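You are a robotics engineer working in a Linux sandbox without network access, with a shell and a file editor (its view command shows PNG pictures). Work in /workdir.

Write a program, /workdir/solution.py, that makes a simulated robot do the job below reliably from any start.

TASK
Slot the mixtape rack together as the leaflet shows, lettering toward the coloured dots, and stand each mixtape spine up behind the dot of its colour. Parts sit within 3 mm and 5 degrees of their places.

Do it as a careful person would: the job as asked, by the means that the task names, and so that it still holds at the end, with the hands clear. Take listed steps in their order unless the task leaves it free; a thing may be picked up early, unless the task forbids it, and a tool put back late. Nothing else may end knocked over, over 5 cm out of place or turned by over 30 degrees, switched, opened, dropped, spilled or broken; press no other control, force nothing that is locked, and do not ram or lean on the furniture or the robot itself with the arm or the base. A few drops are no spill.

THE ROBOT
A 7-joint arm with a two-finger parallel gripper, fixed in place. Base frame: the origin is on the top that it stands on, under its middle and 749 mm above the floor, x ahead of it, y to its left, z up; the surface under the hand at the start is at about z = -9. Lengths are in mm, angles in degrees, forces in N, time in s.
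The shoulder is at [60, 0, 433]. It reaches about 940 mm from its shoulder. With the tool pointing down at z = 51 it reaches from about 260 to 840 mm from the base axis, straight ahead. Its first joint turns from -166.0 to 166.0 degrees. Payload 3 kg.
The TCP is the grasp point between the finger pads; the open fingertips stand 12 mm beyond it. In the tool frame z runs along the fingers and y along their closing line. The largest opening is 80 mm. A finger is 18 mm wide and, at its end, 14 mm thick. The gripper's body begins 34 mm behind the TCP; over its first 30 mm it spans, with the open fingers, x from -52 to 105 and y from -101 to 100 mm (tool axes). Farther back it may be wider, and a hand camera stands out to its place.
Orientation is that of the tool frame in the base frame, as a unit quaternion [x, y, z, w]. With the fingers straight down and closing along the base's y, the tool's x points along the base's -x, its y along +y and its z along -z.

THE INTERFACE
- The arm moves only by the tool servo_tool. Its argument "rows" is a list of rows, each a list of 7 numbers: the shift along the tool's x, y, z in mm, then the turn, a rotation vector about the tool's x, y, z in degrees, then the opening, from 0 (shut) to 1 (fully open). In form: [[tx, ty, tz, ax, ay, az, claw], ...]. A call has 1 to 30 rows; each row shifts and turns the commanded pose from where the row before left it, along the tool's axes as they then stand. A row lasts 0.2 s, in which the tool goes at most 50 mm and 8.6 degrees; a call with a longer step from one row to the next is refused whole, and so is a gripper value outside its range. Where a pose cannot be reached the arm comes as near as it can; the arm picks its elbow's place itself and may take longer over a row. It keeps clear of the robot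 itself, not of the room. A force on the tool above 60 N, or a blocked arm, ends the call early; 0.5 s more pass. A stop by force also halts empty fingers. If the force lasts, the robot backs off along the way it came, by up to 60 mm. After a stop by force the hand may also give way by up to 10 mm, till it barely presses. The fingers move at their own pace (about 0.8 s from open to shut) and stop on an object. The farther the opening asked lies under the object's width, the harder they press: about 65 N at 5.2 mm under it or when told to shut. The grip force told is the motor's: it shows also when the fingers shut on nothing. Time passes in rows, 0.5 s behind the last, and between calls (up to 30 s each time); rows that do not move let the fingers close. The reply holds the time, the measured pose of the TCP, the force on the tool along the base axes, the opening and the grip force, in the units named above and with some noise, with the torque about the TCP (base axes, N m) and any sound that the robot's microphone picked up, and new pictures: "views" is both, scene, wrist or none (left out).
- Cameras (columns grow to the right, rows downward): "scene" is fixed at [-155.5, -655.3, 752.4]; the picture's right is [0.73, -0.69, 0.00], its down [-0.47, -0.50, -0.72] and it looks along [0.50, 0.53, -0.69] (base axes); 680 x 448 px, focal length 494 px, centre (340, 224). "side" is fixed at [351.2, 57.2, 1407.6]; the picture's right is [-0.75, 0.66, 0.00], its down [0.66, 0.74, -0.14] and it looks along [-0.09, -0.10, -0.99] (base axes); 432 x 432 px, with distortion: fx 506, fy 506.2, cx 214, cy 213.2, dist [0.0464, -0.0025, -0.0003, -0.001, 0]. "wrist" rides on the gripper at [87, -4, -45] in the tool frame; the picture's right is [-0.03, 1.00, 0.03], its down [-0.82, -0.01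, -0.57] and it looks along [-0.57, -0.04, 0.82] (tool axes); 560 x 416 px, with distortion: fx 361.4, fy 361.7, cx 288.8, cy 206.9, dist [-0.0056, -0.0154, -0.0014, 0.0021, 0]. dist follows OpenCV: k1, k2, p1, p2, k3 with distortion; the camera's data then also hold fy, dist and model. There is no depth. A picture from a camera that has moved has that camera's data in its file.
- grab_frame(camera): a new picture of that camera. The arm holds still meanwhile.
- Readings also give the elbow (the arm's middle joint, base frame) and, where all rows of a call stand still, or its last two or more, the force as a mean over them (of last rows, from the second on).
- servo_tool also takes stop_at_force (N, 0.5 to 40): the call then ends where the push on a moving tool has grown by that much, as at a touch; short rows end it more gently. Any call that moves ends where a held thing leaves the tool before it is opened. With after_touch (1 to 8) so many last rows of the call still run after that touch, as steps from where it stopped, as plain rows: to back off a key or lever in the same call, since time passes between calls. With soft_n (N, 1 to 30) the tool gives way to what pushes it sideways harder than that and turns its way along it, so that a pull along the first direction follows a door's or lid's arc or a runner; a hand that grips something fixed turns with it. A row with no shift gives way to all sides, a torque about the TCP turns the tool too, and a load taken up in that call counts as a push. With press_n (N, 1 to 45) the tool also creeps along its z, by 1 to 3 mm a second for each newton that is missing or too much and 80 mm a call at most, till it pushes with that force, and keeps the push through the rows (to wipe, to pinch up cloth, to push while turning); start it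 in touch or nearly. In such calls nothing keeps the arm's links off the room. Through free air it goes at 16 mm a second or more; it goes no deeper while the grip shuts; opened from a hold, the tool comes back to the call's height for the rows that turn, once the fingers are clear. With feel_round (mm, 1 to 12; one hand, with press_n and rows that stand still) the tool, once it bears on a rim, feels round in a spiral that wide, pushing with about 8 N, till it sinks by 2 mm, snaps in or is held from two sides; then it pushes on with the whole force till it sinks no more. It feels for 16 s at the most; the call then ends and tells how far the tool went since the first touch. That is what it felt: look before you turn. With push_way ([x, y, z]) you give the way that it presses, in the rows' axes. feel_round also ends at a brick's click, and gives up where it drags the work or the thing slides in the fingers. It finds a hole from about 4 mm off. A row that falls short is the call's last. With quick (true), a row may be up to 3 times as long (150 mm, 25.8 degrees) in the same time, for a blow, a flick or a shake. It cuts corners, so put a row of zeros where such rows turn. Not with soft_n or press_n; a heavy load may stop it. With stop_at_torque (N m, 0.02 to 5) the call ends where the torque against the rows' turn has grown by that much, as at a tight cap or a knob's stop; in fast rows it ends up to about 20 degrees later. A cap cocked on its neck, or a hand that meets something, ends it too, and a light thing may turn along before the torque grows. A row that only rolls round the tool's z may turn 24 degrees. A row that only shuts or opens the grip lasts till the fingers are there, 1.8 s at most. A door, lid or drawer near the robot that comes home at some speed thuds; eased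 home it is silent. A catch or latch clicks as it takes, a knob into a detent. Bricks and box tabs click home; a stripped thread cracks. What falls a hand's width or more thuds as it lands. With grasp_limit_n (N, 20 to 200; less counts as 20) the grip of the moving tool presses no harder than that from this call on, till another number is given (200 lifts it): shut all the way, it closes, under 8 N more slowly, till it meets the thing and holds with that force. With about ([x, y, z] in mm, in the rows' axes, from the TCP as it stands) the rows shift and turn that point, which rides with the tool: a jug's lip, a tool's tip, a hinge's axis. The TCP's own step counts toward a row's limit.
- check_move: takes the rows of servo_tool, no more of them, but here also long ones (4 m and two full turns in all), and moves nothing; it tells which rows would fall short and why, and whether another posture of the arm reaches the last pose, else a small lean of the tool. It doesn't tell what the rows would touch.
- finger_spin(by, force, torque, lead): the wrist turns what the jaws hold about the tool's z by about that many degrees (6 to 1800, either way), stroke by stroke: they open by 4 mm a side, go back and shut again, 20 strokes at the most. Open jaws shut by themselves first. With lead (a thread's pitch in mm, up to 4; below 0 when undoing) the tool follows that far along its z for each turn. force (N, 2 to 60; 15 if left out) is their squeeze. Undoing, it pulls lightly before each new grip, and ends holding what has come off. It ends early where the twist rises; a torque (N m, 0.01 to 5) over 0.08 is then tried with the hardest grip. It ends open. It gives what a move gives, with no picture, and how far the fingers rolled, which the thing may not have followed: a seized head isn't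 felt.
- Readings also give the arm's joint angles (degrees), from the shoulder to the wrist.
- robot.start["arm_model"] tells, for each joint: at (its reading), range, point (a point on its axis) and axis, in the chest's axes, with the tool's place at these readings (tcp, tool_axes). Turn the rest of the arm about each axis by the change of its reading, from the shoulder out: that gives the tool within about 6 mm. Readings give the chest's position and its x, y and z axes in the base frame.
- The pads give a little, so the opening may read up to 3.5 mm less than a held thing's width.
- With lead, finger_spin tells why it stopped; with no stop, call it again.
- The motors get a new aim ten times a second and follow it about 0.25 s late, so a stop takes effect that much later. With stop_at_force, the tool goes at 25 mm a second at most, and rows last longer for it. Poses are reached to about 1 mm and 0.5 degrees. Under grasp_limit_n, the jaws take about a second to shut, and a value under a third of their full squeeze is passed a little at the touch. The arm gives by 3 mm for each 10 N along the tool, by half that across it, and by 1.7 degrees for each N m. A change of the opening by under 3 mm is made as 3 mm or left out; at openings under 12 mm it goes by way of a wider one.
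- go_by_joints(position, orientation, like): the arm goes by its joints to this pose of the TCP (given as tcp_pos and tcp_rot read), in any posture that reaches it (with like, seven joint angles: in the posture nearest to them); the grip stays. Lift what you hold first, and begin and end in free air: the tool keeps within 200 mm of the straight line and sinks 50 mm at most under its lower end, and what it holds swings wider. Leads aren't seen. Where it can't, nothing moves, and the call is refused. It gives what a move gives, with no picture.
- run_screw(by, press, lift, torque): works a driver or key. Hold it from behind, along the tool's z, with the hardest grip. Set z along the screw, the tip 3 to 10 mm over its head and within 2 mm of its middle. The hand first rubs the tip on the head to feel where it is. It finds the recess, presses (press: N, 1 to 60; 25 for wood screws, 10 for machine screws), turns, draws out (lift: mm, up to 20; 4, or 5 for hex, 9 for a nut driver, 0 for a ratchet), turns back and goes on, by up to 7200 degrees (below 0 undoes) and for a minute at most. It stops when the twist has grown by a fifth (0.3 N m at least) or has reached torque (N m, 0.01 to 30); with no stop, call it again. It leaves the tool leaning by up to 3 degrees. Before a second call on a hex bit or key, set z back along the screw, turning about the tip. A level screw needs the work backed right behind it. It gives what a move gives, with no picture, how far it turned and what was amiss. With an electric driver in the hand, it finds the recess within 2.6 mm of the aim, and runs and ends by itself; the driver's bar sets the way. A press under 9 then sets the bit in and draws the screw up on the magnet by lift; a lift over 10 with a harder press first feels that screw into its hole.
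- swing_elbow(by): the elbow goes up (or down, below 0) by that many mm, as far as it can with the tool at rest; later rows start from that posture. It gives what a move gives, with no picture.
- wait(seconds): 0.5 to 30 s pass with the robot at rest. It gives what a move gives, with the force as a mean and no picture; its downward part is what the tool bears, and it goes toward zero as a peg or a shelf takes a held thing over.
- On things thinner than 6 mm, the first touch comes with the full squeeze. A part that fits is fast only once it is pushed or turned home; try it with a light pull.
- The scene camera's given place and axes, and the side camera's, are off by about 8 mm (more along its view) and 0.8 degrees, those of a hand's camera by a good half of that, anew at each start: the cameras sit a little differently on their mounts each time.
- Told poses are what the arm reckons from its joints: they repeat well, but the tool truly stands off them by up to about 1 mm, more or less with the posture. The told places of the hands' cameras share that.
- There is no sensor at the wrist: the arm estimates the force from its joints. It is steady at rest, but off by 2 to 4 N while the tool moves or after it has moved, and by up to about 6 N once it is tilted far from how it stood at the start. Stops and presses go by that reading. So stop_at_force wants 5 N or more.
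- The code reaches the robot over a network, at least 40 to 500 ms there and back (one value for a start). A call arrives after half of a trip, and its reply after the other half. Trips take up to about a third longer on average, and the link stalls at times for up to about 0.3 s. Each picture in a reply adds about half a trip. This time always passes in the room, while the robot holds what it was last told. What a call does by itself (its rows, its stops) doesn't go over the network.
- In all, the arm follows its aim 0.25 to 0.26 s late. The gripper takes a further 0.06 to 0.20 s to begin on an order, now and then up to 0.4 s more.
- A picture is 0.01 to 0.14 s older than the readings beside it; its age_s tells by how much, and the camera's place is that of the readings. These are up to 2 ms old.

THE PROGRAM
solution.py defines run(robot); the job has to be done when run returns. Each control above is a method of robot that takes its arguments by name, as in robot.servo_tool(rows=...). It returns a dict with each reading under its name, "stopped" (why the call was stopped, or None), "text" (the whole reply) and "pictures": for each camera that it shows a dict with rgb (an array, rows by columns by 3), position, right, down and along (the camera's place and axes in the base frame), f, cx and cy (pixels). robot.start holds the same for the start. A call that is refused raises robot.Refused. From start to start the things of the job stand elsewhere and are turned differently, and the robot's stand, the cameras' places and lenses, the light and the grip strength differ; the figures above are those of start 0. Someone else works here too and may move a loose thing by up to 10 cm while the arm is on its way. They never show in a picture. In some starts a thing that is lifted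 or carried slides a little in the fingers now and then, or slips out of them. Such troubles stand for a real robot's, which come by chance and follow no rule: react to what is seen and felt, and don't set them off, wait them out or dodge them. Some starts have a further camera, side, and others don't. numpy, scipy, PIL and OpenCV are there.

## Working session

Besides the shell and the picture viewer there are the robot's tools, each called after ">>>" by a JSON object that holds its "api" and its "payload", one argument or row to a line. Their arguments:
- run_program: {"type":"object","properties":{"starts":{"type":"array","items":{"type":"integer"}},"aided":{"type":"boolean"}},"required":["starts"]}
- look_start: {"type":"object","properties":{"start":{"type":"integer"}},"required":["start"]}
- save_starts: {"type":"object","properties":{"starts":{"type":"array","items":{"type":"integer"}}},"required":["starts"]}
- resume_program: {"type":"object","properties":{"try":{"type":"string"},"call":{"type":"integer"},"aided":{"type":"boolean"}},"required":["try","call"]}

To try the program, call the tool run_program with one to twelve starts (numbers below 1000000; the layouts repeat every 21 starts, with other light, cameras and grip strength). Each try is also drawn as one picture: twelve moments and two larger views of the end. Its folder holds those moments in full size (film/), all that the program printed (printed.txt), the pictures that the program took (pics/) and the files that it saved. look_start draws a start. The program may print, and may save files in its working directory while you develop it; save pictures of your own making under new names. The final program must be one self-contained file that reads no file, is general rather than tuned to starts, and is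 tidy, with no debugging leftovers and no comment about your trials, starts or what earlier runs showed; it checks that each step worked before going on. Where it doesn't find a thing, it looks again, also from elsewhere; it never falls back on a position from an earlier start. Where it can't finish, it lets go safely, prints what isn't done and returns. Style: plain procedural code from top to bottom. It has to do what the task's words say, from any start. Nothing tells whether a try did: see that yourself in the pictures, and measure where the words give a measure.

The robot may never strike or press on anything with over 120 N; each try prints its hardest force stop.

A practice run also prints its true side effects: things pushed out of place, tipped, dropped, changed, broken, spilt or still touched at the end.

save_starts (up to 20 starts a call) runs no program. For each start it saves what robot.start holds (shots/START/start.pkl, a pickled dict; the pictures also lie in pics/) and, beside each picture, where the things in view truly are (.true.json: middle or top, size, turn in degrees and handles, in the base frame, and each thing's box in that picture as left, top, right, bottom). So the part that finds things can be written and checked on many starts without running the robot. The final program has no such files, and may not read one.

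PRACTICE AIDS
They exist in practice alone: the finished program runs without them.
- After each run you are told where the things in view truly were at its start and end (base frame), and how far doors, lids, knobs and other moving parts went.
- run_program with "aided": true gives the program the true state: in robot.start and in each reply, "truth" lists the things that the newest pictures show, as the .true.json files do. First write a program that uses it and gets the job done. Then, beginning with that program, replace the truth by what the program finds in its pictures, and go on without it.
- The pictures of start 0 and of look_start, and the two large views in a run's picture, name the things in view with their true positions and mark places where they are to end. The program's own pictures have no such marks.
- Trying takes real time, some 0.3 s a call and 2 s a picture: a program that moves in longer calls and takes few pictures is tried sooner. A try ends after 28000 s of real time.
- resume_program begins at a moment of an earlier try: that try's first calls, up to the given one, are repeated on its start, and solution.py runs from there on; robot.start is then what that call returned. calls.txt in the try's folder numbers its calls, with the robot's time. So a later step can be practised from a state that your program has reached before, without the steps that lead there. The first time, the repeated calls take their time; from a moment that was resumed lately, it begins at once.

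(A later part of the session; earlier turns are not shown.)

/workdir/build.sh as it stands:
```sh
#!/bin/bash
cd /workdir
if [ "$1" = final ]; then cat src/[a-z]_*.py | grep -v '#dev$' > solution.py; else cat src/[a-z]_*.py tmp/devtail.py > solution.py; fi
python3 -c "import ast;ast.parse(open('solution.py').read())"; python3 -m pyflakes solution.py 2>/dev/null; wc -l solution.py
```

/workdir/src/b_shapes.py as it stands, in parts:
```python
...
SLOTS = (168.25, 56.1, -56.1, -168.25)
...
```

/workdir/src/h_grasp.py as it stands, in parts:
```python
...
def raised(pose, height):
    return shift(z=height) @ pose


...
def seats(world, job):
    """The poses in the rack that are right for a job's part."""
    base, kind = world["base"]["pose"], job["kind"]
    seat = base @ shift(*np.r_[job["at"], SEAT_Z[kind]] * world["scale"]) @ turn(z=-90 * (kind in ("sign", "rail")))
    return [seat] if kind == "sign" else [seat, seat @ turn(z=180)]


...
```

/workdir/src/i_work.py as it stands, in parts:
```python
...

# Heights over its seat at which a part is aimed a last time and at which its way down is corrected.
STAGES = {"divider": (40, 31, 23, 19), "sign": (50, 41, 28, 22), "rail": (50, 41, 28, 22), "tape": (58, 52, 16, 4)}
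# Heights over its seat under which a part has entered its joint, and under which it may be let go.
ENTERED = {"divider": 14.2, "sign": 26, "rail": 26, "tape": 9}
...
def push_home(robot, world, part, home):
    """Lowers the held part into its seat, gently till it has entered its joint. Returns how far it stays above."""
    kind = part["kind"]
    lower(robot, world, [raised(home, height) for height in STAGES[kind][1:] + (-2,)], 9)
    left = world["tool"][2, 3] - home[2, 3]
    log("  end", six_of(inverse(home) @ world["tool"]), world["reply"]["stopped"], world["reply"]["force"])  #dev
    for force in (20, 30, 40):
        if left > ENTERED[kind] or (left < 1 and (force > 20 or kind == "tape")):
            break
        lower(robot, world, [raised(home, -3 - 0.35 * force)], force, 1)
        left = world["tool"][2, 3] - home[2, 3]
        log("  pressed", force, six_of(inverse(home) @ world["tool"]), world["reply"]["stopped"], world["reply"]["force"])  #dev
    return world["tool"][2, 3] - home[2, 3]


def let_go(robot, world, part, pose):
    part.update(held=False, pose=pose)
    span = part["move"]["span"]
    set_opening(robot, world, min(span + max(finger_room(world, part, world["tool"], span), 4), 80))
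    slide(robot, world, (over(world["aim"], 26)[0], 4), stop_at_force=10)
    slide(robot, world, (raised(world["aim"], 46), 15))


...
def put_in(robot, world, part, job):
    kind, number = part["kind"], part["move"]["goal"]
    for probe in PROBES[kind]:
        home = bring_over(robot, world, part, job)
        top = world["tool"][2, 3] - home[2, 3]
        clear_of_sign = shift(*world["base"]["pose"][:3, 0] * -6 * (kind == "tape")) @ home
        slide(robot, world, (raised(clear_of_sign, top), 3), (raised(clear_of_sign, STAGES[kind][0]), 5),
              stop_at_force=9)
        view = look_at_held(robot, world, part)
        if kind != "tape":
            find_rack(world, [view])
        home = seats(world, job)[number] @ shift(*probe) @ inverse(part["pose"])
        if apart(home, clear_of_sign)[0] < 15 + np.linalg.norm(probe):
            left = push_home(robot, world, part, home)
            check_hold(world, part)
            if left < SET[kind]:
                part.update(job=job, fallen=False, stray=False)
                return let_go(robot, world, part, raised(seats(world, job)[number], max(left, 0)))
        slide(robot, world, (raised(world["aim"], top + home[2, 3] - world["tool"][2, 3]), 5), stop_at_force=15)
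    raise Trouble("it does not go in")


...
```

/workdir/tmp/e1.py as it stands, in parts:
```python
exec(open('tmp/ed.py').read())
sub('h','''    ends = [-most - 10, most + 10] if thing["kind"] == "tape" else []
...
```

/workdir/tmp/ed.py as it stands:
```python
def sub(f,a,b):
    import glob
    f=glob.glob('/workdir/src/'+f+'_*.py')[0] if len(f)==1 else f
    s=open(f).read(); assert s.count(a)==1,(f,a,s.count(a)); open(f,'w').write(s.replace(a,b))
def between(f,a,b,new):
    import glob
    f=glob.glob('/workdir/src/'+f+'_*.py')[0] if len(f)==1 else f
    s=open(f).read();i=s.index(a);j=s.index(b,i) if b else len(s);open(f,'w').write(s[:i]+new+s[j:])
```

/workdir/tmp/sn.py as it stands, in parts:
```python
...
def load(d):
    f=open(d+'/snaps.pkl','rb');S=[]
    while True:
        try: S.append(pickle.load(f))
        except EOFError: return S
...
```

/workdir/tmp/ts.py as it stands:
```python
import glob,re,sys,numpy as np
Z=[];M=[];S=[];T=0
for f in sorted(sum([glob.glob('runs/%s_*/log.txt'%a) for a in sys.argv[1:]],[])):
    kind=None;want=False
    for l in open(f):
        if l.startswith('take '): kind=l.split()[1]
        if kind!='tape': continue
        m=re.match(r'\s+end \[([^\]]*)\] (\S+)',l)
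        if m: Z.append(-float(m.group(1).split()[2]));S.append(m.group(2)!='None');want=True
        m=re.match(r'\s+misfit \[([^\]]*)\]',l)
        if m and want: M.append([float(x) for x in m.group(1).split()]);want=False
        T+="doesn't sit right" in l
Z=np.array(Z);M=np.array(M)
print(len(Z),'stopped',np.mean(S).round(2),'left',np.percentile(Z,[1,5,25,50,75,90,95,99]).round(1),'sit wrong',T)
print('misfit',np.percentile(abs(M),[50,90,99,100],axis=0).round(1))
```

```bash
cd /workdir && python3 - <<'E'
exec(open('tmp/ed.py').read())
sub('i','''# Heights over its seat at which a part is aimed a last time and at which its way down is corrected.
STAGES = {"divider": (40, 31, 23, 19), "sign": (50, 41, 28, 22), "rail": (50, 41, 28, 22), "tape": (58, 52, 16, 4)}
''','''# Heights over its seat at which a part is aimed a last time, at which its way down is corrected, and at which that
# ends. A mixtape stands loose in its bay, so it is let go just short of the floor and not pressed on it.
STAGES = {"divider": (40, 31, 23, 19, -2), "sign": (50, 41, 28, 22, -2), "rail": (50, 41, 28, 22, -2),
          "tape": (58, 52, 16, 5, 1.3)}
''')
sub('i','''STAGES[kind][1:] + (-2,)], 9)''','''STAGES[kind][1:]], 9)''')
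sub('i','''(left < 1 and (force > 20 or kind == "tape")):''','''(left < 2.8 if kind == "tape" else left < 1 and force > 20):''')
sub('i','''                return let_go(robot, world, part, raised(seats(world, job)[number], max(left, 0)))''','''                return let_go(robot, world, part, raised(seats(world, job)[number], max(left, 0)))''')
E
grep -n 'STAGES' src/*.py | cut -c1-150; ./build.sh; grep -n 'DROPS=' tmp/devtail.py
```

```text
src/i_work.py:5:STAGES = {"divider": (40, 31, 23, 19, -2), "sign": (50, 41, 28, 22, -2), "rail": (50, 41, 28, 22, -2),
src/i_work.py:197:    lower(robot, world, [raised(home, height) for height in STAGES[kind][1:]], 9)
src/i_work.py:244:        slide(robot, world, (raised(clear_of_sign, top), 3), (raised(clear_of_sign, STAGES[kind][0]), 5),
2132 solution.py
42:DROPS={};STOP='';TOPPLE=0
```

>>> {"api": "run_program", "payload": {
  "starts": [138,140,143,144,145,146,147,148],
  "aided": true
}}

```text
start 138: the program ran to its end; ended at 1064 s after 467 calls; force stops 0; side effects: wj swift foot tipped; wj swift knob tipped; picture: runs/048_start138/film.png
truly, at the start (base frame, mm): rack divider middle [284.0, 188.0, 32.0], turned -175.0 degrees; rack divider middle [287.0, 144.0, 32.0], turned -175.0 degrees; rack divider middle [291.0, 99.0, 32.0], turned -176.0 degrees; rack divider middle [295.0, 54.0, 32.0], turned -175.0 degrees; front rail middle [189.0, -174.0, 20.0], turned 95.0 degrees; rack sign middle [435.0, -154.0, 50.0], turned 94.0 degrees; red mixtape middle [411.0, -519.0, 36.0], turned -175.0 degrees; orange mixtape middle [267.0, -478.0, 36.0], turned -175.0 degrees; yellow mixtape middle [406.0, -449.0, 36.0], turned -175.0 degrees; green mixtape middle [264.0, -442.0, 36.0],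 turned -174.0 degrees; teal mixtape middle [400.0, -378.0, 36.0], turned 4.0 degrees; blue mixtape middle [270.0, -513.0, 36.0], turned -175.0 degrees; purple mixtape middle [408.0, -484.0, 36.0], turned -175.0 degrees; pink mixtape middle [403.0, -413.0, 36.0], turned -175.0 degrees; white mixtape middle [262.0, -407.0, 36.0], turned -175.0 degrees; tape rack base middle [312.0, -164.0, 19.0], turned -85.0 degrees
truly, at the end (base frame, mm): rack divider middle [298.0, -6.0, 37.0], turned -175.0 degrees; rack divider middle [307.0, -111.0, 37.0], turned -175.0 degrees; rack divider middle [316.0, -215.0, 37.0], turned -175.0 degrees; rack divider middle [325.0, -319.0, 37.0], turned -175.0 degrees; front rail middle [255.0, -168.0, 48.0], turned 95.0 degrees; rack sign middle [368.0, -158.0, 78.0], turned -85.0 degrees; red mixtape middle [300.0, -26.0, 56.0], turned -174.0 degrees; orange mixtape middle [303.0, -58.0, 57.0], turned -175.0 degrees; yellow mixtape middle [306.0, -91.0, 57.0], turned 5.0 degrees; green mixtape middle [309.0, -130.0, 57.0], turned 5.0 degrees; teal mixtape middle [315.0, -162.0, 56.0], turned 5.0 degrees; blue mixtape middle [314.0, -195.0, 57.0], turned -175.0 degrees; purple mixtape middle [317.0, -234.0, 56.0], turned -176.0 degrees; pink mixtape middle [321.0, -267.0, 57.0], turned 5.0 degrees; white mixtape middle [323.0, -300.0, 57.0], turned -175.0 degrees; tape rack base middle [312.0, -163.0, 19.0], turned -85.0 degrees
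The rack is built and all mixtapes are in their places.

start 140: the program ran to its end; ended at 1418 s after 589 calls; force stops 0; side effects: none; picture: runs/048_start140/film.png
truly, at the start (base frame, mm): rack divider middle [317.0, 351.0, 34.0], turned -177.0 degrees; rack divider middle [320.0, 304.0, 34.0], turned -177.0 degrees; rack divider middle [322.0, 257.0, 34.0], turned -177.0 degrees; rack divider middle [325.0, 209.0, 34.0], turned -177.0 degrees; front rail middle [210.0, -34.0, 22.0], turned 102.0 degrees; rack sign middle [467.0, -13.0, 53.0], turned 93.0 degrees; red mixtape middle [431.0, -397.0, 38.0], turned -177.0 degrees; orange mixtape middle [281.0, -349.0, 38.0], turned -177.0 degrees; yellow mixtape middle [427.0, -322.0, 38.0], turned -178.0 degrees; green mixtape middle [279.0, -312.0, 38.0], turned -177.0 degrees; teal mixtape middle [423.0, -248.0, 38.0], turned -177.0 degrees; blue mixtape middle [283.0, -386.0, 38.0], turned -177.0 degrees; purple mixtape middle [429.0, -360.0, 38.0], turned -177.0 degrees; pink mixtape middle [425.0, -285.0, 38.0], turned -177.0 degrees; white mixtape middle [277.0, -274.0, 38.0], turned 3.0 degrees; mixtape rack leaflet middle [625.0, 122.0, 131.0], turned -87.0 degrees
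truly, at the end (base frame, mm): rack divider middle [328.0, 144.0, 39.0], turned -177.0 degrees; rack divider middle [334.0, 35.0, 39.0], turned -177.0 degrees; rack divider middle [340.0, -75.0, 39.0], turned -177.0 degrees; rack divider middle [347.0, -185.0, 39.0], turned -177.0 degrees; front rail middle [277.0, -24.0, 51.0], turned 93.0 degrees; rack sign middle [397.0, -17.0, 83.0], turned -87.0 degrees; red mixtape middle [329.0, 124.0, 61.0], turned 4.0 degrees; orange mixtape middle [330.0, 90.0, 61.0], turned 4.0 degrees; yellow mixtape middle [333.0, 55.0, 60.0], turned 3.0 degrees; green mixtape middle [335.0, 14.0, 60.0], turned 4.0 degrees; teal mixtape middle [337.0, -20.0, 62.0], turned -177.0 degrees; blue mixtape middle [338.0, -55.0, 61.0], turned 3.0 degrees; purple mixtape middle [342.0, -96.0, 60.0], turned -177.0 degrees; pink mixtape middle [343.0, -130.0, 61.0], turned -176.0 degrees; white mixtape middle [345.0, -164.0, 61.0], turned 3.0 degrees; tape rack base middle [337.0, -20.0, 20.0], turned -87.0 degrees
the sign: the fingers don't hold it
the mixtape for dot 5: it doesn't sit right
the mixtape for dot 5: the arm refused a move (it found no way there; nothing moved)
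the mixtape for dot 5: it doesn't sit right
The rack is built and all mixtapes are in their places.

start 143: the program ran to its end; ended at 1029 s after 452 calls; force stops 0; side effects: none; picture: runs/048_start143/film.png
truly, at the start (base frame, mm): rack divider middle [341.0, 243.0, 33.0], turned 174.0 degrees; rack divider middle [336.0, 198.0, 33.0], turned 174.0 degrees; rack divider middle [331.0, 152.0, 33.0], turned 174.0 degrees; rack divider middle [326.0, 107.0, 33.0], turned 174.0 degrees; front rail middle [178.0, -101.0, 21.0], turned 84.0 degrees; rack sign middle [427.0, -128.0, 52.0], turned 84.0 degrees; red mixtape middle [334.0, -489.0, 38.0], turned 174.0 degrees; orange mixtape middle [198.0, -420.0, 38.0], turned 174.0 degrees; yellow mixtape middle [342.0, -418.0, 38.0], turned 174.0 degrees; green mixtape middle [195.0, -384.0, 38.0], turned 174.0 degrees; teal mixtape middle [349.0, -346.0, 38.0], turned 174.0 degrees; blue mixtape middle [194.0, -456.0, 38.0], turned 174.0 degrees; purple mixtape middle [338.0, -454.0, 38.0], turned 174.0 degrees; pink mixtape middle [346.0, -382.0, 38.0], turned 174.0 degrees; white mixtape middle [206.0, -348.0, 38.0], turned 174.0 degrees; duster middle [182.0, -664.0, 10.0], its own corners [[127.0, -638.0, 7.0], [124.0, -720.0, -5.0], [270.0, -608.0, -5.0], [225.0, -531.0, -3.0]], 32% lying open
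truly, at the end (base frame, mm): rack divider middle [320.0, 44.0, 38.0], turned 174.0 degrees; rack divider middle [308.0, -62.0, 38.0], turned 174.0 degrees; rack divider middle [297.0, -168.0, 38.0], turned 174.0 degrees; rack divider middle [285.0, -273.0, 38.0], turned 174.0 degrees; front rail middle [245.0, -108.0, 50.0], turned 84.0 degrees; rack sign middle [360.0, -120.0, 80.0], turned -96.0 degrees; red mixtape middle [317.0, 24.0, 58.0], turned -5.0 degrees; orange mixtape middle [314.0, -9.0, 59.0], turned -7.0 degrees; yellow mixtape middle [310.0, -42.0, 58.0], turned 174.0 degrees; green mixtape middle [306.0, -82.0, 59.0], turned -5.0 degrees; teal mixtape middle [302.0, -115.0, 59.0], turned 174.0 degrees; blue mixtape middle [298.0, -148.0, 58.0], turned -6.0 degrees; purple mixtape middle [294.0, -187.0, 58.0], turned 174.0 degrees; pink mixtape middle [291.0, -221.0, 59.0], turned -6.0 degrees; white mixtape middle [287.0, -254.0, 58.0], turned 174.0 degrees; tape rack base middle [302.0, -115.0, 20.0], turned -96.0 degrees
The rack is built and all mixtapes are in their places.

start 144: the program ran to its end; ended at 1501 s after 629 calls; force stops 0; side effects: none; picture: runs/048_start144/film.png
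truly, at the start (base frame, mm): rack divider middle [308.0, 183.0, 30.0], turned 179.0 degrees; rack divider middle [307.0, 138.0, 30.0], turned 179.0 degrees; rack divider middle [306.0, 92.0, 30.0], turned 179.0 degrees; rack divider middle [305.0, 47.0, 30.0], turned 179.0 degrees; front rail middle [175.0, -172.0, 18.0], turned 89.0 degrees; rack sign middle [425.0, -178.0, 49.0], turned 89.0 degrees; red mixtape middle [363.0, -544.0, 34.0], turned 179.0 degrees; orange mixtape middle [222.0, -487.0, 34.0], turned 179.0 degrees; yellow mixtape middle [365.0, -472.0, 34.0], turned 179.0 degrees; green mixtape middle [223.0, -451.0, 34.0], turned 179.0 degrees; teal mixtape middle [366.0, -400.0, 34.0], turned 0.0 degrees; blue mixtape middle [222.0, -523.0, 34.0], turned 179.0 degrees; purple mixtape middle [364.0, -508.0, 34.0], turned 179.0 degrees; pink mixtape middle [366.0, -436.0, 34.0], turned 179.0 degrees; white mixtape middle [224.0, -415.0, 34.0], turned 179.0 degrees; tape rack base middle [300.0, -175.0, 17.0], turned -91.0 degrees
truly, at the end (base frame, mm): rack divider middle [304.0, -16.0, 35.0], turned 179.0 degrees; rack divider middle [302.0, -122.0, 35.0], turned 179.0 degrees; rack divider middle [299.0, -228.0, 35.0], turned 179.0 degrees; rack divider middle [297.0, -334.0, 35.0], turned 179.0 degrees; front rail middle [243.0, -174.0, 47.0], turned 89.0 degrees; rack sign middle [358.0, -177.0, 77.0], turned -91.0 degrees; red mixtape middle [303.0, -36.0, 56.0], turned 0.0 degrees; orange mixtape middle [303.0, -69.0, 56.0], turned 0.0 degrees; yellow mixtape middle [302.0, -102.0, 55.0], turned -1.0 degrees; green mixtape middle [301.0, -142.0, 57.0], turned 0.0 degrees; teal mixtape middle [299.0, -175.0, 56.0], turned -2.0 degrees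; blue mixtape middle [300.0, -208.0, 56.0], turned 179.0 degrees; purple mixtape middle [298.0, -248.0, 55.0], turned 178.0 degrees; pink mixtape middle [299.0, -281.0, 55.0], turned -1.0 degrees; white mixtape middle [297.0, -314.0, 56.0], turned 179.0 degrees; tape rack base middle [300.0, -175.0, 17.0], turned -91.0 degrees
the mixtape for dot 1: the arm was stopped on its way (the held thing left the tool; the commanded pose is now the measured one)
the mixtape for dot 6: the fingers don't hold it
the mixtape for dot 6: the fingers don't hold it
The rack is built and all mixtapes are in their places.

start 145: the program ran to its end; ended at 1752 s after 756 calls; force stops 0; side effects: wj swift foot tipped; picture: runs/048_start145/film.png
truly, at the start (base frame, mm): rack divider middle [257.0, 254.0, 29.0], turned -166.0 degrees; rack divider middle [261.0, 207.0, 29.0], turned -165.0 degrees; rack divider middle [272.0, 162.0, 29.0], turned -165.0 degrees; rack divider middle [284.0, 117.0, 29.0], turned -165.0 degrees; front rail middle [217.0, -133.0, 17.0], turned 105.0 degrees; rack sign middle [464.0, -69.0, 48.0], turned 105.0 degrees; red mixtape middle [504.0, -445.0, 34.0], turned -165.0 degrees; orange mixtape middle [350.0, -428.0, 34.0], turned -165.0 degrees; yellow mixtape middle [486.0, -374.0, 34.0], turned -165.0 degrees; green mixtape middle [341.0, -393.0, 34.0], turned -165.0 degrees; teal mixtape middle [467.0, -303.0, 34.0], turned -165.0 degrees; blue mixtape middle [360.0, -464.0, 34.0], turned -165.0 degrees; purple mixtape middle [495.0, -410.0, 34.0], turned -165.0 degrees; pink mixtape middle [477.0, -339.0, 34.0], turned -165.0 degrees; white mixtape middle [332.0, -357.0, 34.0], turned -165.0 degrees; tape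 rack base middle [340.0, -101.0, 16.0], turned -75.0 degrees
truly, at the end (base frame, mm): rack divider middle [300.0, 56.0, 34.0], turned -166.0 degrees; rack divider middle [326.0, -49.0, 34.0], turned -166.0 degrees; rack divider middle [351.0, -154.0, 34.0], turned -166.0 degrees; rack divider middle [377.0, -258.0, 34.0], turned -166.0 degrees; front rail middle [282.0, -115.0, 46.0], turned 104.0 degrees; rack sign middle [395.0, -87.0, 77.0], turned -76.0 degrees; red mixtape middle [304.0, 36.0, 56.0], turned -165.0 degrees; orange mixtape middle [312.0, 3.0, 57.0], turned 13.0 degrees; yellow mixtape middle [321.0, -29.0, 56.0], turned -166.0 degrees; green mixtape middle [331.0, -68.0, 57.0], turned 15.0 degrees; teal mixtape middle [339.0, -101.0, 56.0], turned -166.0 degrees; blue mixtape middle [347.0, -134.0, 56.0], turned -166.0 degrees; purple mixtape middle [356.0, -173.0, 55.0], turned -166.0 degrees; pink mixtape middle [365.0, -206.0, 55.0], turned -166.0 degrees; white mixtape middle [372.0, -239.0, 56.0], turned -166.0 degrees; tape rack base middle [339.0, -101.0, 16.0], turned -76.0 degrees
the mixtape for dot 8: the fingers don't hold it
the mixtape for dot 8: the fingers don't hold it
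the mixtape for dot 8: something is in the way where it was to stand
the mixtape for dot 8: something is in the way where it was to stand
the mixtape for dot 8: the arm was stopped on its way (the held thing left the tool; the commanded pose is now the measured one)
the mixtape for dot 8: the fingers don't hold it
The rack is built and all mixtapes are in their places.

start 146: the program ran to its end; ended at 1025 s after 460 calls; force stops 0; side effects: none; picture: runs/048_start146/film.png
truly, at the start (base frame, mm): rack divider middle [308.0, -615.0, 34.0], turned 0.0 degrees; rack divider middle [314.0, -569.0, 34.0], turned 0.0 degrees; rack divider middle [308.0, -523.0, 34.0], turned -179.0 degrees; rack divider middle [307.0, -476.0, 34.0], turned 0.0 degrees; front rail middle [432.0, -250.0, 22.0], turned -90.0 degrees; rack sign middle [178.0, -252.0, 53.0], turned -90.0 degrees; red mixtape middle [230.0, 121.0, 39.0], turned 1.0 degrees; orange mixtape middle [375.0, 68.0, 39.0], turned 0.0 degrees; yellow mixtape middle [231.0, 48.0, 39.0], turned 0.0 degrees; green mixtape middle [375.0, 31.0, 39.0], turned 0.0 degrees; teal mixtape middle [231.0, -25.0, 39.0], turned 0.0 degrees; blue mixtape middle [375.0, 104.0, 39.0], turned 0.0 degrees; purple mixtape middle [230.0, 85.0, 39.0], turned 0.0 degrees; pink mixtape middle [238.0, 12.0, 39.0], turned 0.0 degrees; white mixtape middle [375.0, -5.0, 39.0], turned 0.0 degrees; tape rack base middle [305.0, -251.0, 21.0], turned 90.0 degrees
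truly, at the end (base frame, mm): rack divider middle [307.0, -412.0, 39.0], turned 0.0 degrees; rack divider middle [306.0, -305.0, 39.0], turned 1.0 degrees; rack divider middle [306.0, -197.0, 39.0], turned -179.0 degrees; rack divider middle [305.0, -89.0, 39.0], turned 1.0 degrees; front rail middle [365.0, -250.0, 51.0], turned -90.0 degrees; rack sign middle [248.0, -251.0, 82.0], turned 90.0 degrees; red mixtape middle [309.0, -392.0, 59.0], turned 0.0 degrees; orange mixtape middle [307.0, -359.0, 60.0], turned 179.0 degrees; yellow mixtape middle [306.0, -325.0, 60.0], turned 0.0 degrees; green mixtape middle [305.0, -285.0, 61.0], turned -180.0 degrees; teal mixtape middle [306.0, -251.0, 59.0], turned 0.0 degrees; blue mixtape middle [305.0, -217.0, 63.0], turned 0.0 degrees; purple mixtape middle [305.0, -177.0, 60.0], turned 0.0 degrees; pink mixtape middle [305.0, -144.0, 62.0], turned 0.0 degrees; white mixtape middle [306.0, -110.0, 60.0], turned 1.0 degrees; tape rack base middle [306.0, -251.0, 21.0], turned 90.0 degrees
The rack is built and all mixtapes are in their places.

start 147: the program ran to its end; ended at 1312 s after 502 calls; force stops 0; side effects: none; picture: runs/048_start147/film.png
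truly, at the start (base frame, mm): rack divider middle [371.0, 243.0, 29.0], turned 169.0 degrees; rack divider middle [363.0, 199.0, 29.0], turned 169.0 degrees; rack divider middle [355.0, 155.0, 29.0], turned 169.0 degrees; rack divider middle [346.0, 111.0, 29.0], turned 169.0 degrees; front rail middle [179.0, -73.0, 17.0], turned 83.0 degrees; rack sign middle [428.0, -128.0, 47.0], turned 79.0 degrees; red mixtape middle [309.0, -476.0, 33.0], turned 169.0 degrees; orange mixtape middle [180.0, -398.0, 33.0], turned 169.0 degrees; yellow mixtape middle [322.0, -406.0, 33.0], turned 169.0 degrees; green mixtape middle [187.0, -362.0, 33.0], turned 169.0 degrees; teal mixtape middle [335.0, -336.0, 33.0], turned 169.0 degrees; blue mixtape middle [174.0, -433.0, 33.0], turned 169.0 degrees; purple mixtape middle [315.0, -441.0, 33.0], turned 169.0 degrees; pink mixtape middle [328.0, -371.0, 33.0], turned 169.0 degrees; white mixtape middle [193.0, -327.0, 33.0], turned 168.0 degrees; tape rack base middle [306.0, -105.0, 16.0], turned -101.0 degrees
truly, at the end (base frame, mm): rack divider middle [335.0, 50.0, 34.0], turned 170.0 degrees; rack divider middle [316.0, -54.0, 34.0], turned 170.0 degrees; rack divider middle [297.0, -157.0, 33.0], turned 170.0 degrees; rack divider middle [278.0, -260.0, 33.0], turned 170.0 degrees; front rail middle [250.0, -95.0, 45.0], turned 80.0 degrees; rack sign middle [363.0, -115.0, 75.0], turned -100.0 degrees; red mixtape middle [331.0, 30.0, 55.0], turned -10.0 degrees; orange mixtape middle [324.0, -2.0, 55.0], turned -10.0 degrees; yellow mixtape middle [319.0, -34.0, 55.0], turned -11.0 degrees; green mixtape middle [312.0, -73.0, 53.0], turned -11.0 degrees; teal mixtape middle [306.0, -105.0, 56.0], turned 170.0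 degrees; blue mixtape middle [299.0, -137.0, 55.0], turned -11.0 degrees; purple mixtape middle [292.0, -176.0, 55.0], turned -9.0 degrees; pink mixtape middle [287.0, -208.0, 55.0], turned 170.0 degrees; white mixtape middle [282.0, -241.0, 55.0], turned 170.0 degrees; tape rack base middle [306.0, -105.0, 16.0], turned -100.0 degrees
The rack is built and all mixtapes are in their places.

start 148: the program ran to its end; ended at 972 s after 435 calls; force stops 0; side effects: none; picture: runs/048_start148/film.png
truly, at the start (base frame, mm): rack divider middle [313.0, 48.0, 29.0], turned 174.0 degrees; rack divider middle [309.0, 3.0, 29.0], turned 174.0 degrees; rack divider middle [304.0, -43.0, 29.0], turned -5.0 degrees; rack divider middle [300.0, -89.0, 29.0], turned 174.0 degrees; front rail middle [152.0, -299.0, 17.0], turned 84.0 degrees; rack sign middle [404.0, -324.0, 48.0], turned 84.0 degrees; red mixtape middle [313.0, -688.0, 33.0], turned 174.0 degrees; orange mixtape middle [176.0, -620.0, 33.0], turned 174.0 degrees; yellow mixtape middle [320.0, -616.0, 33.0], turned 174.0 degrees; green mixtape middle [179.0, -584.0, 33.0], turned 174.0 degrees; teal mixtape middle [328.0, -543.0, 33.0], turned 174.0 degrees; blue mixtape middle [172.0, -656.0, 33.0], turned 174.0 degrees; purple mixtape middle [317.0, -652.0, 33.0], turned -6.0 degrees; pink mixtape middle [324.0, -579.0, 33.0], turned 174.0 degrees; white mixtape middle [183.0, -547.0, 33.0], turned 174.0 degrees; mixtape rack leaflet middle [567.0, -162.0, 117.0], turned -94.0 degrees
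truly, at the end (base frame, mm): rack divider middle [294.0, -152.0, 34.0], turned 174.0 degrees; rack divider middle [283.0, -258.0, 34.0], turned 174.0 degrees; rack divider middle [273.0, -365.0, 34.0], turned -6.0 degrees; rack divider middle [262.0, -471.0, 34.0], turned 174.0 degrees; front rail middle [220.0, -305.0, 46.0], turned 84.0 degrees; rack sign middle [336.0, -317.0, 76.0], turned -96.0 degrees; red mixtape middle [292.0, -172.0, 54.0], turned -5.0 degrees; orange mixtape middle [288.0, -205.0, 55.0], turned 174.0 degrees; yellow mixtape middle [285.0, -238.0, 54.0], turned 175.0 degrees; green mixtape middle [281.0, -278.0, 56.0], turned 174.0 degrees; teal mixtape middle [278.0, -312.0, 55.0], turned -5.0 degrees; blue mixtape middle [274.0, -345.0, 53.0], turned 174.0 degrees; purple mixtape middle [271.0, -384.0, 55.0], turned -6.0 degrees; pink mixtape middle [267.0, -418.0, 55.0], turned -6.0 degrees; white mixtape middle [264.0, -451.0, 56.0], turned 174.0 degrees; tape rack base middle [278.0, -312.0, 16.0], turned -96.0 degrees
The rack is built and all mixtapes are in their places.
```

```bash
cd /workdir && cp tmp/final_039.py solution.py; python3 tmp/ts.py 048; grep FINAL runs/048_*/log.txt; echo; grep -n -e '^take' -e misfit -e ' end ' -e pressed -e felt runs/048_start146/log.txt | tail -30; echo; awk '/^take tape/{n++} n==5' runs/048_start138/log.txt; cat > tmp/fe.py <<'E'
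import pickle,glob,sys,numpy as np
sys.path.insert(0,'tmp')
import importlib.util
sp=importlib.util.spec_from_file_location('S','tmp/final_039.py');S=importlib.util.module_from_spec(sp);sp.loader.exec_module(S)
for f in sorted(sum([glob.glob('runs/%s_*/end.pkl'%a) for a in sys.argv[1:]],[]))[:1]:
    T=pickle.load(open(f,'rb'))
    print(f,[t for t in T if 'base' in t['name'] or 'blue' in t['name']])
print(S.BAYS,S.SLOTS,S.NOTCH_X,S.SEATED_SPREAD)
E
python3 tmp/fe.py 048
```

```text
74 stopped 0.05 left [0.5 0.8 1.2 1.6 2.  2.5 3.1 7. ] sit wrong 2
misfit [[0.8 0.2 0.3 0.8 0.2 0.3]
 [3.2 0.5 0.9 3.2 0.5 0.7]
 [4.2 0.7 2.7 4.2 0.7 4. ]
 [4.5 0.7 3.3 4.5 1.  6.1]]
runs/048_start138/log.txt:FINAL [0.6 0.9 0.6 0.8 0.3 2.4 0.9 0.2 0.8 0.9 0.5 1.2 0.6 1.0 0.6]
runs/048_start140/log.txt:FINAL [1.7 1.6 3.0 0.9 1.1 0.3 0.5 1.2 1.0 1.4 1.1 1.5 0.7 1.1 0.8]
runs/048_start140/log.txt:FINAL [2.4 2.5 2.7 0.9 1.6 0.3 0.5 2.2 1.0 2.2 1.7 2.2 0.7 1.1 0.8]
runs/048_start140/log.txt:FINAL [2.4 2.4 2.7 0.9 1.6 0.3 0.5 2.0 1.0 2.2 1.6 2.4 0.7 1.0 0.8]
runs/048_start140/log.txt:FINAL [2.4 2.1 2.4 0.9 1.7 0.3 0.5 2.2 1.0 2.2 1.6 1.9 0.7 1.0 0.8]
runs/048_start143/log.txt:FINAL [1.2 0.5 1.1 0.5 1.6 0.7 0.3 0.9 1.8 0.6 0.9 1.3 0.7 2.0 0.7]
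runs/048_start144/log.txt:FINAL [1.5 1.3 0.5 1.2 0.9 0.4 1.2 0.3 1.1 1.7 1.3 0.6 0.8 1.2 0.9]
runs/048_start145/log.txt:FINAL [1.0 2.0 1.3 3.1 1.5 1.4 0.9 0.4 0.9 1.3 1.6 1.0 1.0 0.9 0.2]
runs/048_start145/log.txt:FINAL [1.1 2.0 1.3 2.4 1.3 1.6 0.9 0.4 0.9 1.3 1.7 1.0 1.0 0.9 0.2]
runs/048_start146/log.txt:FINAL [0.5 0.8 0.4 0.3 2.4 0.9 0.8 1.3 0.3 0.9 1.3 1.1 1.6 1.4 2.3]
runs/048_start146/log.txt:FINAL [0.5 1.0 0.5 0.3 2.2 0.9 0.8 1.5 0.3 0.9 1.7 0.9 1.8 1.5 2.6]
runs/048_start147/log.txt:FINAL [2.1 2.4 2.0 0.4 0.9 2.4 1.0 0.3 0.4 2.0 0.5 0.7 2.0 0.9 2.3]
runs/048_start148/log.txt:FINAL [2.4 1.7 0.8 0.2 2.1 1.2 1.8 0.1 0.7 0.9 2.3 0.7 0.5 1.9 0.9]

227:  end [0.5 -0.9 -3.1 -0.1 -0.1 -0.1] None [1.7, -1.0, 5.4]
228:  pressed 20 [-1.0 -0.5 -1.4 0.2 0.1 0.1] STOP [3.6, -2.7, 1.3]
232:  misfit [1.2 -0.2 0.0 1.2 0.1 0.2]
233:take tape [-7.0 0.0 62.3 173.9 -0.0 46.6] -0.0 0 8 8.4
245:  end [1.4 -0.7 -2.6 0.2 -0.3 -0.1] None [0.4, -3.3, 10.7]
246:  pressed 20 [2.0 -0.4 -2.0 0.2 -0.4 -0.2] STOP [2.6, -1.0, 1.7]
250:  misfit [-0.3 -0.4 0.1 -0.3 0.2 0.2]
251:take tape [-7.0 0.0 62.3 0.0 180.0 0.0] 0.0 1 8 2.7
263:  end [-0.2 -0.2 -2.0 0.3 -0.2 -0.0] None [2.1, -0.2, 4.6]
267:  misfit [3.1 -0.1 0.2 3.1 0.4 0.3]
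272:  misfit [-0.6 -0.3 -0.4 -0.6 -0.1 0.8]
273:take tape [-21.0 0.0 62.3 173.9 -0.0 46.6] -0.0 0 8 9.0
285:  end [0.9 0.0 -1.4 0.2 0.5 0.3] None [1.0, 0.0, 3.2]
289:  misfit [-0.8 -0.0 0.7 -0.8 -0.3 0.3]
290:take tape [14.0 0.0 62.3 -180.0 0.0 0.0] 0.0 0 8 2.6
302:  end [0.8 -0.2 -1.8 0.2 -0.1 -0.1] None [-1.3, -2.3, 3.6]
306:  misfit [-2.0 -0.3 0.2 -2.0 -0.2 0.2]
311:  misfit [1.9 0.0 0.8 1.9 0.0 -0.5]
312:take tape [7.0 0.0 62.3 -180.0 0.0 0.0] -0.0 0 8 3.5
324:  end [0.3 0.1 -2.4 0.3 -0.1 0.3] None [2.3, 1.8, 6.2]
329:  misfit [-3.9 0.2 0.4 -3.9 -0.4 0.4]
334:  misfit [1.8 0.4 1.1 1.8 -0.2 -0.2]
335:take tape [28.0 0.0 62.3 -0.0 -150.0 -0.0] 0.0 1 8 10.5
347:  end [0.8 0.2 -1.7 0.1 0.2 -0.0] None [3.1, -0.9, 6.2]
352:  misfit [0.5 0.1 0.5 0.5 0.4 1.0]
353:take tape [0.0 0.0 62.3 -0.0 -160.0 -0.0] -0.0 1 8 5.3
365:  end [0.2 0.2 -1.5 0.2 -0.1 -0.3] None [1.5, -2.4, 2.8]
370:  misfit [-0.0 0.1 0.2 -0.0 0.2 0.2]
388:  misfit [2.1 2.7 0.5 2.1 1.1 -0.1]
393:  misfit [1.6 0.5 1.1 1.5 -0.0 -0.2]

take tape [14.0 0.0 60.3 -0.0 -170.0 -0.0] -0.0 0 8 9.5
 snap 64 t 780.8
  refit tape  [-0.2 0.1 0.2 0.0 0.1 0.1] 0.97 22
  width 16.0 15.8 [-0.9, -0.5, 2.1]
  lifted [-0.7, -0.6, -2.9] 16.0 None
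 snap 65 t 802.7
  refit tape held [0.1 0.0 -0.1 0.0 0.1 -0.1] 1.0 21
  true [-0.6 0.2 0.6] 0 0.659
  refit base  [0.1 -0.1 0.0 0.0 -0.0 -0.0] 0.9 423
 snap 66 t 807.0
  refit tape held [-0.0 -0.0 0.2 0.0 -0.0 -0.0] 1.0 21
  true [-0.4 -0.1 -0.1] 0 0.659
  end [0.8 0.0 -3.1 0.2 -0.3 -0.2] STOP [-1.4, -1.6, 1.6]
  pressed 20 [-0.9 0.3 -3.1 -0.0 -0.6 -0.3] STOP [1.4, -1.3, 0.6]
  pressed 30 [-1.0 -0.1 -2.0 0.1 -1.9 0.2] STOP [-1.9, -1.0, 3.0]
 snap 67 t 833.8
  refit base  [-0.1 0.2 -0.5 -0.1 0.1 -0.0] 0.89 374
  refit tape  [0.8 0.1 0.1 -0.0 -0.0 0.0] 0.91 19
  misfit [0.8 0.0 0.1 0.8 0.1 0.1]
runs/048_start138/end.pkl [{'name': 'blue mixtape', 'centre': [314.0, -195.0, 57.0], 'size': [102.0, 16.0, 65.0], 'yaw': -175.0, 'tilt': 0, 'foot_top_z': [24.0, 90.0]}, {'name': 'tape rack base', 'centre': [312.0, -163.0, 19.0], 'size': [346.0, 150.0, 31.0], 'yaw': -85.0, 'tilt': 0, 'foot_top_z': [3.0, 34.0]}]
(147.17000000000002, 112.17, 77.17, 35, 0, -35, -77.17, -112.17, -147.17000000000002) (168.25, 56.1, -56.1, -168.25) 61.1 {'divider': (2, 2, 2, 2, 1.5, 1.5), 'sign': (2, 2, 2, 2, 1.5, 1.5), 'rail': (2, 2, 2, 2, 1.5, 1.5), 'tape': (2, 1, 0.3, 0.7, 0.3, 1)}
```

```bash
cd /workdir && cat > tmp/fe.py <<'E'
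import pickle,glob,sys,re,numpy as np
BAYS=(147.17,112.17,77.17,35,0,-35,-77.17,-112.17,-147.17);SLOTS=(168.25,56.1,-56.1,-168.25);NX=61.1
COL='red orange yellow green teal blue purple pink white'.split()
def judge(T):
    G=lambda n:[t for t in T if t['name']==n]
    if len(G('rack divider'))<4 or not all(G(c+' mixtape') for c in COL) or not(G('rack sign') and G('front rail') and G('tape rack base')): return None
    b=G('tape rack base')[0];red=np.array(G('red mixtape')[0]['centre'])
    D=sorted(G('rack divider'),key=lambda t:np.linalg.norm(t['centre']-red))
    P=[('base',b,0,0,16.5,2)]+[('d%d'%i,d,0,y,35.5,1) for i,(d,y) in enumerate(zip(D,SLOTS))]+[('sign',G('rack sign')[0],NX,0,79.7,.5),('rail',G('front rail')[0],-NX,0,47.7,.5)]+[(c,G(c+' mixtape')[0],0,y,56,.3) for c,y in zip(COL,BAYS)]
    m=np.array([complex(p[2],p[3]) for p in P]);c=np.array([p[1]['centre'] for p in P]);w=np.array([p[5] for p in P]);q=c[:,0]+1j*c[:,1]
    a,t=np.linalg.lstsq(np.c_[m,m*0+1]*w[:,None],q*w,rcond=None)[0];s=abs(a)
    e=(q-a*m-t)/(a/s);z=c[:,2]-s*np.array([p[4] for p in P]);z-=np.median(z[:5])
    yaw=[(p[1]['yaw']-b['yaw']+(180 if p[0]=='sign' else 45))%(360 if p[0]=='sign' else 90)-(180 if p[0]=='sign' else 45) for p in P]
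    return [p[0] for p in P],np.c_[e.real,e.imag,z],np.array(yaw)
def show(name,T,extra=''):
    r=judge(T)
    if r is None: print(name,'incomplete view');return
    N,E,Y=r;d=np.linalg.norm(E,axis=1);o=np.argsort(-d)[:2]
    print(name,' '.join('%s %.1f %s'%(N[i],d[i],E[i].round(1)) for i in o),'yaw',abs(Y).max(),extra,'<<<<' if d.max()>2.6 else '')
    return E
if __name__=='__main__':
    A=[]
    if sys.argv[1].endswith('.txt'):
        for l in open(sys.argv[1]):
            T=[dict(name=n.strip(),centre=[float(x) for x in c.split(',')],yaw=float(y)) for n,c,y in re.findall(r'([a-z ]+) middle \[([^\]]*)\], turned (\S+)',l)]
            if T: A.append(show(l.split(':')[0],T))
    else:
      for f in sorted(sum([glob.glob('runs/%s_*/end.pkl'%a) for a in sys.argv[1:]],[])):
        T=pickle.load(open(f,'rb'))
        F=re.findall(r'FINAL \[([^\]]*)\]',open(f[:-7]+'log.txt').read())
        if T and judge(T): A.append(show(f[5:-8],T,'est %s'%(max(map(float,F[-1].split()),default=0) if F else None)))
    A=np.array([a for a in A if a is not None and abs(a).max()<8])
    print(len(A),'rms\n',np.sqrt((A**2).mean(0)).round(2).T,'\nmean\n',A.mean(0).round(2).T)
E
python3 tmp/fe.py 029 030 031 032 033 034 035 036 038 040 | cut -c1-150
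```

```text
029_start54 blue 305.8 [ -71.4 -296.5  -21.5] green 304.3 [ -70.4 -295.2  -21.5] yaw 1.0 est None <<<<
029_start64 purple 401.0 [-58.8 396.4 -13.7] blue 392.6 [ 85.7 382.9 -13.7] yaw 180.0 est None <<<<
029_start70 green 1.2 [-1.1  0.3 -0.4] red 1.2 [ 0.9  0.6 -0.4] yaw 1.0 est 1.4 
029_start73 white 257.5 [  6.7 257.4   3.8] orange 202.3 [  -2.6 -202.2    3.8] yaw 15.0 est 2.0 <<<<
029_start74 green 1.2 [ 0.8  0.4 -0.8] red 1.2 [-0.6  0.5 -0.8] yaw 1.0 est 1.1 
030_start63 purple 395.2 [-72.4 388.1 -17.2] blue 379.0 [ 77.9 370.6 -17.2] yaw 179.0 est None <<<<
030_start64 purple 347.1 [-69.4 339.8 -12.6] blue 338.3 [ 75.  329.6 -12.6] yaw 180.0 est None <<<<
030_start65 purple 387.3 [-69.8 380.5 -17.9] blue 371.7 [ 77.3 363.2 -17.9] yaw 179.0 est None <<<<
030_start67 purple 405.5 [-74.5 398.1 -19.9] blue 386.1 [ 74.2 378.4 -19.9] yaw 180.0 est None <<<<
031_start54 purple 357.5 [-55.1 352.9 -15. ] blue 345.5 [ 86.6 334.1 -15. ] yaw 179.0 est 1.3 <<<<
031_start72 yellow 387.6 [  61.8 -382.1  -21.4] pink 133.3 [  58.2 -114.   -37.4] yaw 1.0 est None <<<<
031_start77 sign 1.3 [-0.8  0.8  0.6] purple 1.1 [-1.1 -0.3 -0.1] yaw 1.0 est 1.1 
031_start78 yellow 286.5 [ 161.3 -232.3  -45.8] d0 7.3 [-4.   6.1  0. ] yaw 26.0 est 1.3 <<<<
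031_start80 yellow 1.7 [-1.7 -0.1  0.5] orange 1.4 [-1.3 -0.1  0.5] yaw 1.0 est 1.2 
031_start81 purple 383.9 [-107.1  368.2  -19.5] blue 369.6 [ 30.6 367.8 -19.5] yaw 180.0 est 1.1 <<<<
031_start82 purple 419.6 [-16.  418.7 -21.2] blue 409.9 [129.3 388.4 -21.2] yaw 180.0 est 0.9 <<<<
031_start83 purple 155.3 [143.8 -55.3 -19.8] d3 4.2 [-4.   1.1  0. ] yaw 4.0 est 1.1 <<<<
031_start84 purple 379.5 [-43.4 376.6 -18.4] blue 359.2 [ 97.8 345.1 -18.4] yaw 180.0 est 0.7 <<<<
031_start85 pink 96.9 [  0.2 -91.5 -31.9] d3 3.0 [-0.1  3.   0. ] yaw 4.0 est 1.4 <<<<
031_start86 yellow 301.0 [ 238.9 -174.4  -56. ] white 126.5 [ -72.6 -101.5  -21. ] yaw 32.0 est 1.4 <<<<
031_start88 pink 388.2 [-160.1  350.9  -43.5] red 299.8 [-205.   213.3  -48.5] yaw 2.0 est 1.2 <<<<
033_start100 blue 1.2 [ 1.2  0.4 -0.1] white 0.7 [ 0.6 -0.3 -0.1] yaw 1.0 est 1.0 
033_start90 green 312.7 [-103.7 -294.3  -19.9] white 133.9 [-97.  -90.1 -19.9] yaw 5.0 est 1.7 <<<<
033_start91 red 1.9 [-1.7  0.6 -0.4] green 1.5 [-1.2  0.7 -0.4] yaw 1.0 est 1.2 
033_start92 orange 1.7 [0.8 0.7 1.2] red 1.5 [-0.7  0.5  1.2] yaw 1.0 est 1.1 
033_start93 yellow 1.5 [-1.3 -0.8 -0.4] orange 1.4 [ 1.2 -0.4  0.6] yaw 1.0 est 1.3 
033_start94 pink 1.4 [-1.3 -0.2 -0.1] white 0.9 [-0.2 -0.9 -0.1] yaw 1.0 est 1.3 
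033_start95 green 0.7 [ 0.6 -0.4  0.2] base 0.7 [-0.2  0.1 -0.6] yaw 1.0 est 1.0 
033_start96 purple 369.0 [-68.5 362.1 -17. ] blue 354.4 [ 72.4 346.5 -17. ] yaw 180.0 est 0.7 <<<<
033_start97 teal 260.7 [ 168.4 -193.6  -46.3] orange 3.1 [-2.   2.3  0.7] yaw 45.0 est 1.0 <<<<
033_start98 green 1.4 [-1.1 -0.   0.9] yellow 1.3 [-0.8 -0.3  0.9] yaw 1.0 est 1.7 
033_start99 sign 1.4 [-1.3  0.5  0.4] green 1.2 [ 1.  -0.2  0.8] yaw 1.0 est 1.5 
034_start101 pink 1.6 [-1.5 -0.2  0.5] blue 1.4 [-1.3 -0.1  0.5] yaw 1.0 est 1.2 
034_start102 orange 2.1 [2.  0.  0.6] green 1.9 [ 1.8 -0.1  0.6] yaw 1.0 est 1.6 
034_start103 orange 1.4 [-0.4 -0.   1.3] teal 1.3 [-1.2 -0.4  0.3] yaw 1.0 est 1.5 
034_start104 teal 211.3 [  43.3 -205.3  -24.7] orange 2.8 [-0.6  2.4  1.3] yaw 1.0 est 1.5 <<<<
034_start105 yellow 367.4 [  82.8 -357.4  -18.5] d0 9.9 [-2.2  9.6  0. ] yaw 1.0 est 1.6 <<<<
034_start106 red 1.4 [ 1.1 -0.7  0.4] teal 1.2 [-1.   0.1 -0.6] yaw 1.0 est 1.5 
034_start108 purple 395.7 [-73.2 388.5 -18.2] blue 377.1 [ 74.2 369.3 -18.2] yaw 180.0 est 0.7 <<<<
034_start109 blue 1.3 [-1.2  0.3 -0.3] yellow 1.2 [-1.1 -0.3 -0.3] yaw 1.0 est 1.3 
034_start111 white 1.1 [-1.  -0.5  0.2] orange 1.0 [-1.  -0.2  0.2] yaw 1.0 est 1.2 
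034_start116 orange 449.6 [ -78.1 -441.3  -36.7] green 310.6 [ -76.3 -300.4  -20.7] yaw 43.0 est 2.4 <<<<
035_start104 teal 223.5 [  79.5 -207.3  -25.7] purple 3.3 [-2.7  1.8  0.3] yaw 1.0 est 1.8 <<<<
035_start105 purple 33.5 [  0.5 -33.5   0.8] pink 32.7 [-0.6 32.6  0.8] yaw 1.0 est 1.4 <<<<
035_start107 red 1.6 [-1.3 -0.3  1. ] green 1.6 [-1.2  0.3  1. ] yaw 1.0 est 1.2 
035_start108 red 1.5 [ 1.1 -0.1  0.9] teal 1.5 [-1.  -0.5  0.9] yaw 1.0 est 1.5 
035_start112 yellow 1.1 [ 1.  -0.2 -0.5] pink 1.1 [-0.9  0.3  0.5] yaw 1.0 est 1.4 
035_start113 white 5.2 [-3.4  0.3  3.9] d3 1.7 [ 0.1 -0.1  1.7] yaw 1.0 est 2.7 <<<<
035_start116 red 1.2 [-0.7  0.5 -0.8] white 1.1 [-0.7  0.  -0.8] yaw 1.0 est 1.1 
036_start114 purple 393.1 [-70.6 386.3 -18.1] blue 377.5 [ 78.9 368.7 -18.1] yaw 176.0 est 1.0 <<<<
036_start115 purple 390.0 [-69.  383.4 -18.5] blue 373.2 [ 78.4 364.4 -18.5] yaw 1.0 est None <<<<
038_start1014 yellow 1.1 [-1.1  0.3  0.2] teal 0.9 [0.9 0.  0.2] yaw 1.0 est 1.3 
038_start1015 orange 0.9 [-0.5  0.6 -0.4] yellow 0.9 [ 0.7 -0.4 -0.4] yaw 1.0 est 2.1 
038_start1016 red 1.5 [ 0.8 -0.1  1.3] purple 1.0 [-0.7 -0.6  0.3] yaw 1.0 est 1.2 
038_start1017 purple 1.1 [ 1.   0.  -0.4] blue 1.0 [ 0.9  0.1 -0.4] yaw 1.0 est 1.7 
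038_start1018 pink 191.2 [ 108.1 -156.2  -21.6] white 6.9 [-4.6  5.1 -0.6] yaw 1.0 est 1.3 <<<<
038_start1019 orange 1.5 [1.4 0.4 0.2] red 1.3 [ 1.3 -0.2  0.2] yaw 1.0 est 1.4 
038_start1020 green 1.5 [-1.5 -0.2 -0.1] blue 1.0 [ 0.9 -0.2 -0.1] yaw 1.0 est 2.2 
038_start1021 orange 1.3 [-1.  -0.5  0.7] green 0.9 [-0.6 -0.3  0.7] yaw 1.0 est 1.5 
038_start1022 green 2.0 [-2.   0.2 -0.1] purple 1.1 [-1.1 -0.2 -0.1] yaw 1.0 est 2.4 
038_start1025 blue 1.5 [1.3 0.2 0.5] rail 1.2 [-0.3 -1.1  0.4] yaw 1.0 est 1.4 
040_start139 orange 1.4 [ 1.4  0.1 -0.2] red 0.9 [-0.1  0.5  0.8] yaw 1.0 est 1.5 
040_start143 green 1.2 [-0.8  0.8  0.5] red 1.1 [0.2 0.9 0.5] yaw 1.0 est 1.5 
34 rms
 [[0.16 0.19 0.24 0.26 0.21 0.41 0.35 0.75 0.76 0.67 0.81 0.65 0.62 0.6
  0.61 0.75]
 [0.17 0.25 0.28 0.26 0.23 0.42 0.41 0.39 0.39 0.39 0.31 0.21 0.38 0.31
  0.3  0.35]
 [0.34 0.18 0.06 0.11 0.29 0.38 0.43 0.58 0.53 0.55 0.53 0.43 0.4  0.4
  0.44 0.79]] 
mean
 [[-0.03  0.05  0.02  0.05  0.07 -0.04  0.02 -0.09  0.11 -0.15 -0.15 -0.1
   0.03 -0.21 -0.12 -0.22]
 [ 0.06 -0.02 -0.06 -0.09 -0.01 -0.02 -0.01  0.02 -0.02 -0.11  0.05  0.04
  -0.11 -0.11  0.02 -0.1 ]
 [-0.15  0.02 -0.01  0.02  0.05  0.22  0.3   0.22  0.25  0.13  0.25  0.16
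   0.01  0.07  0.22  0.19]]
```

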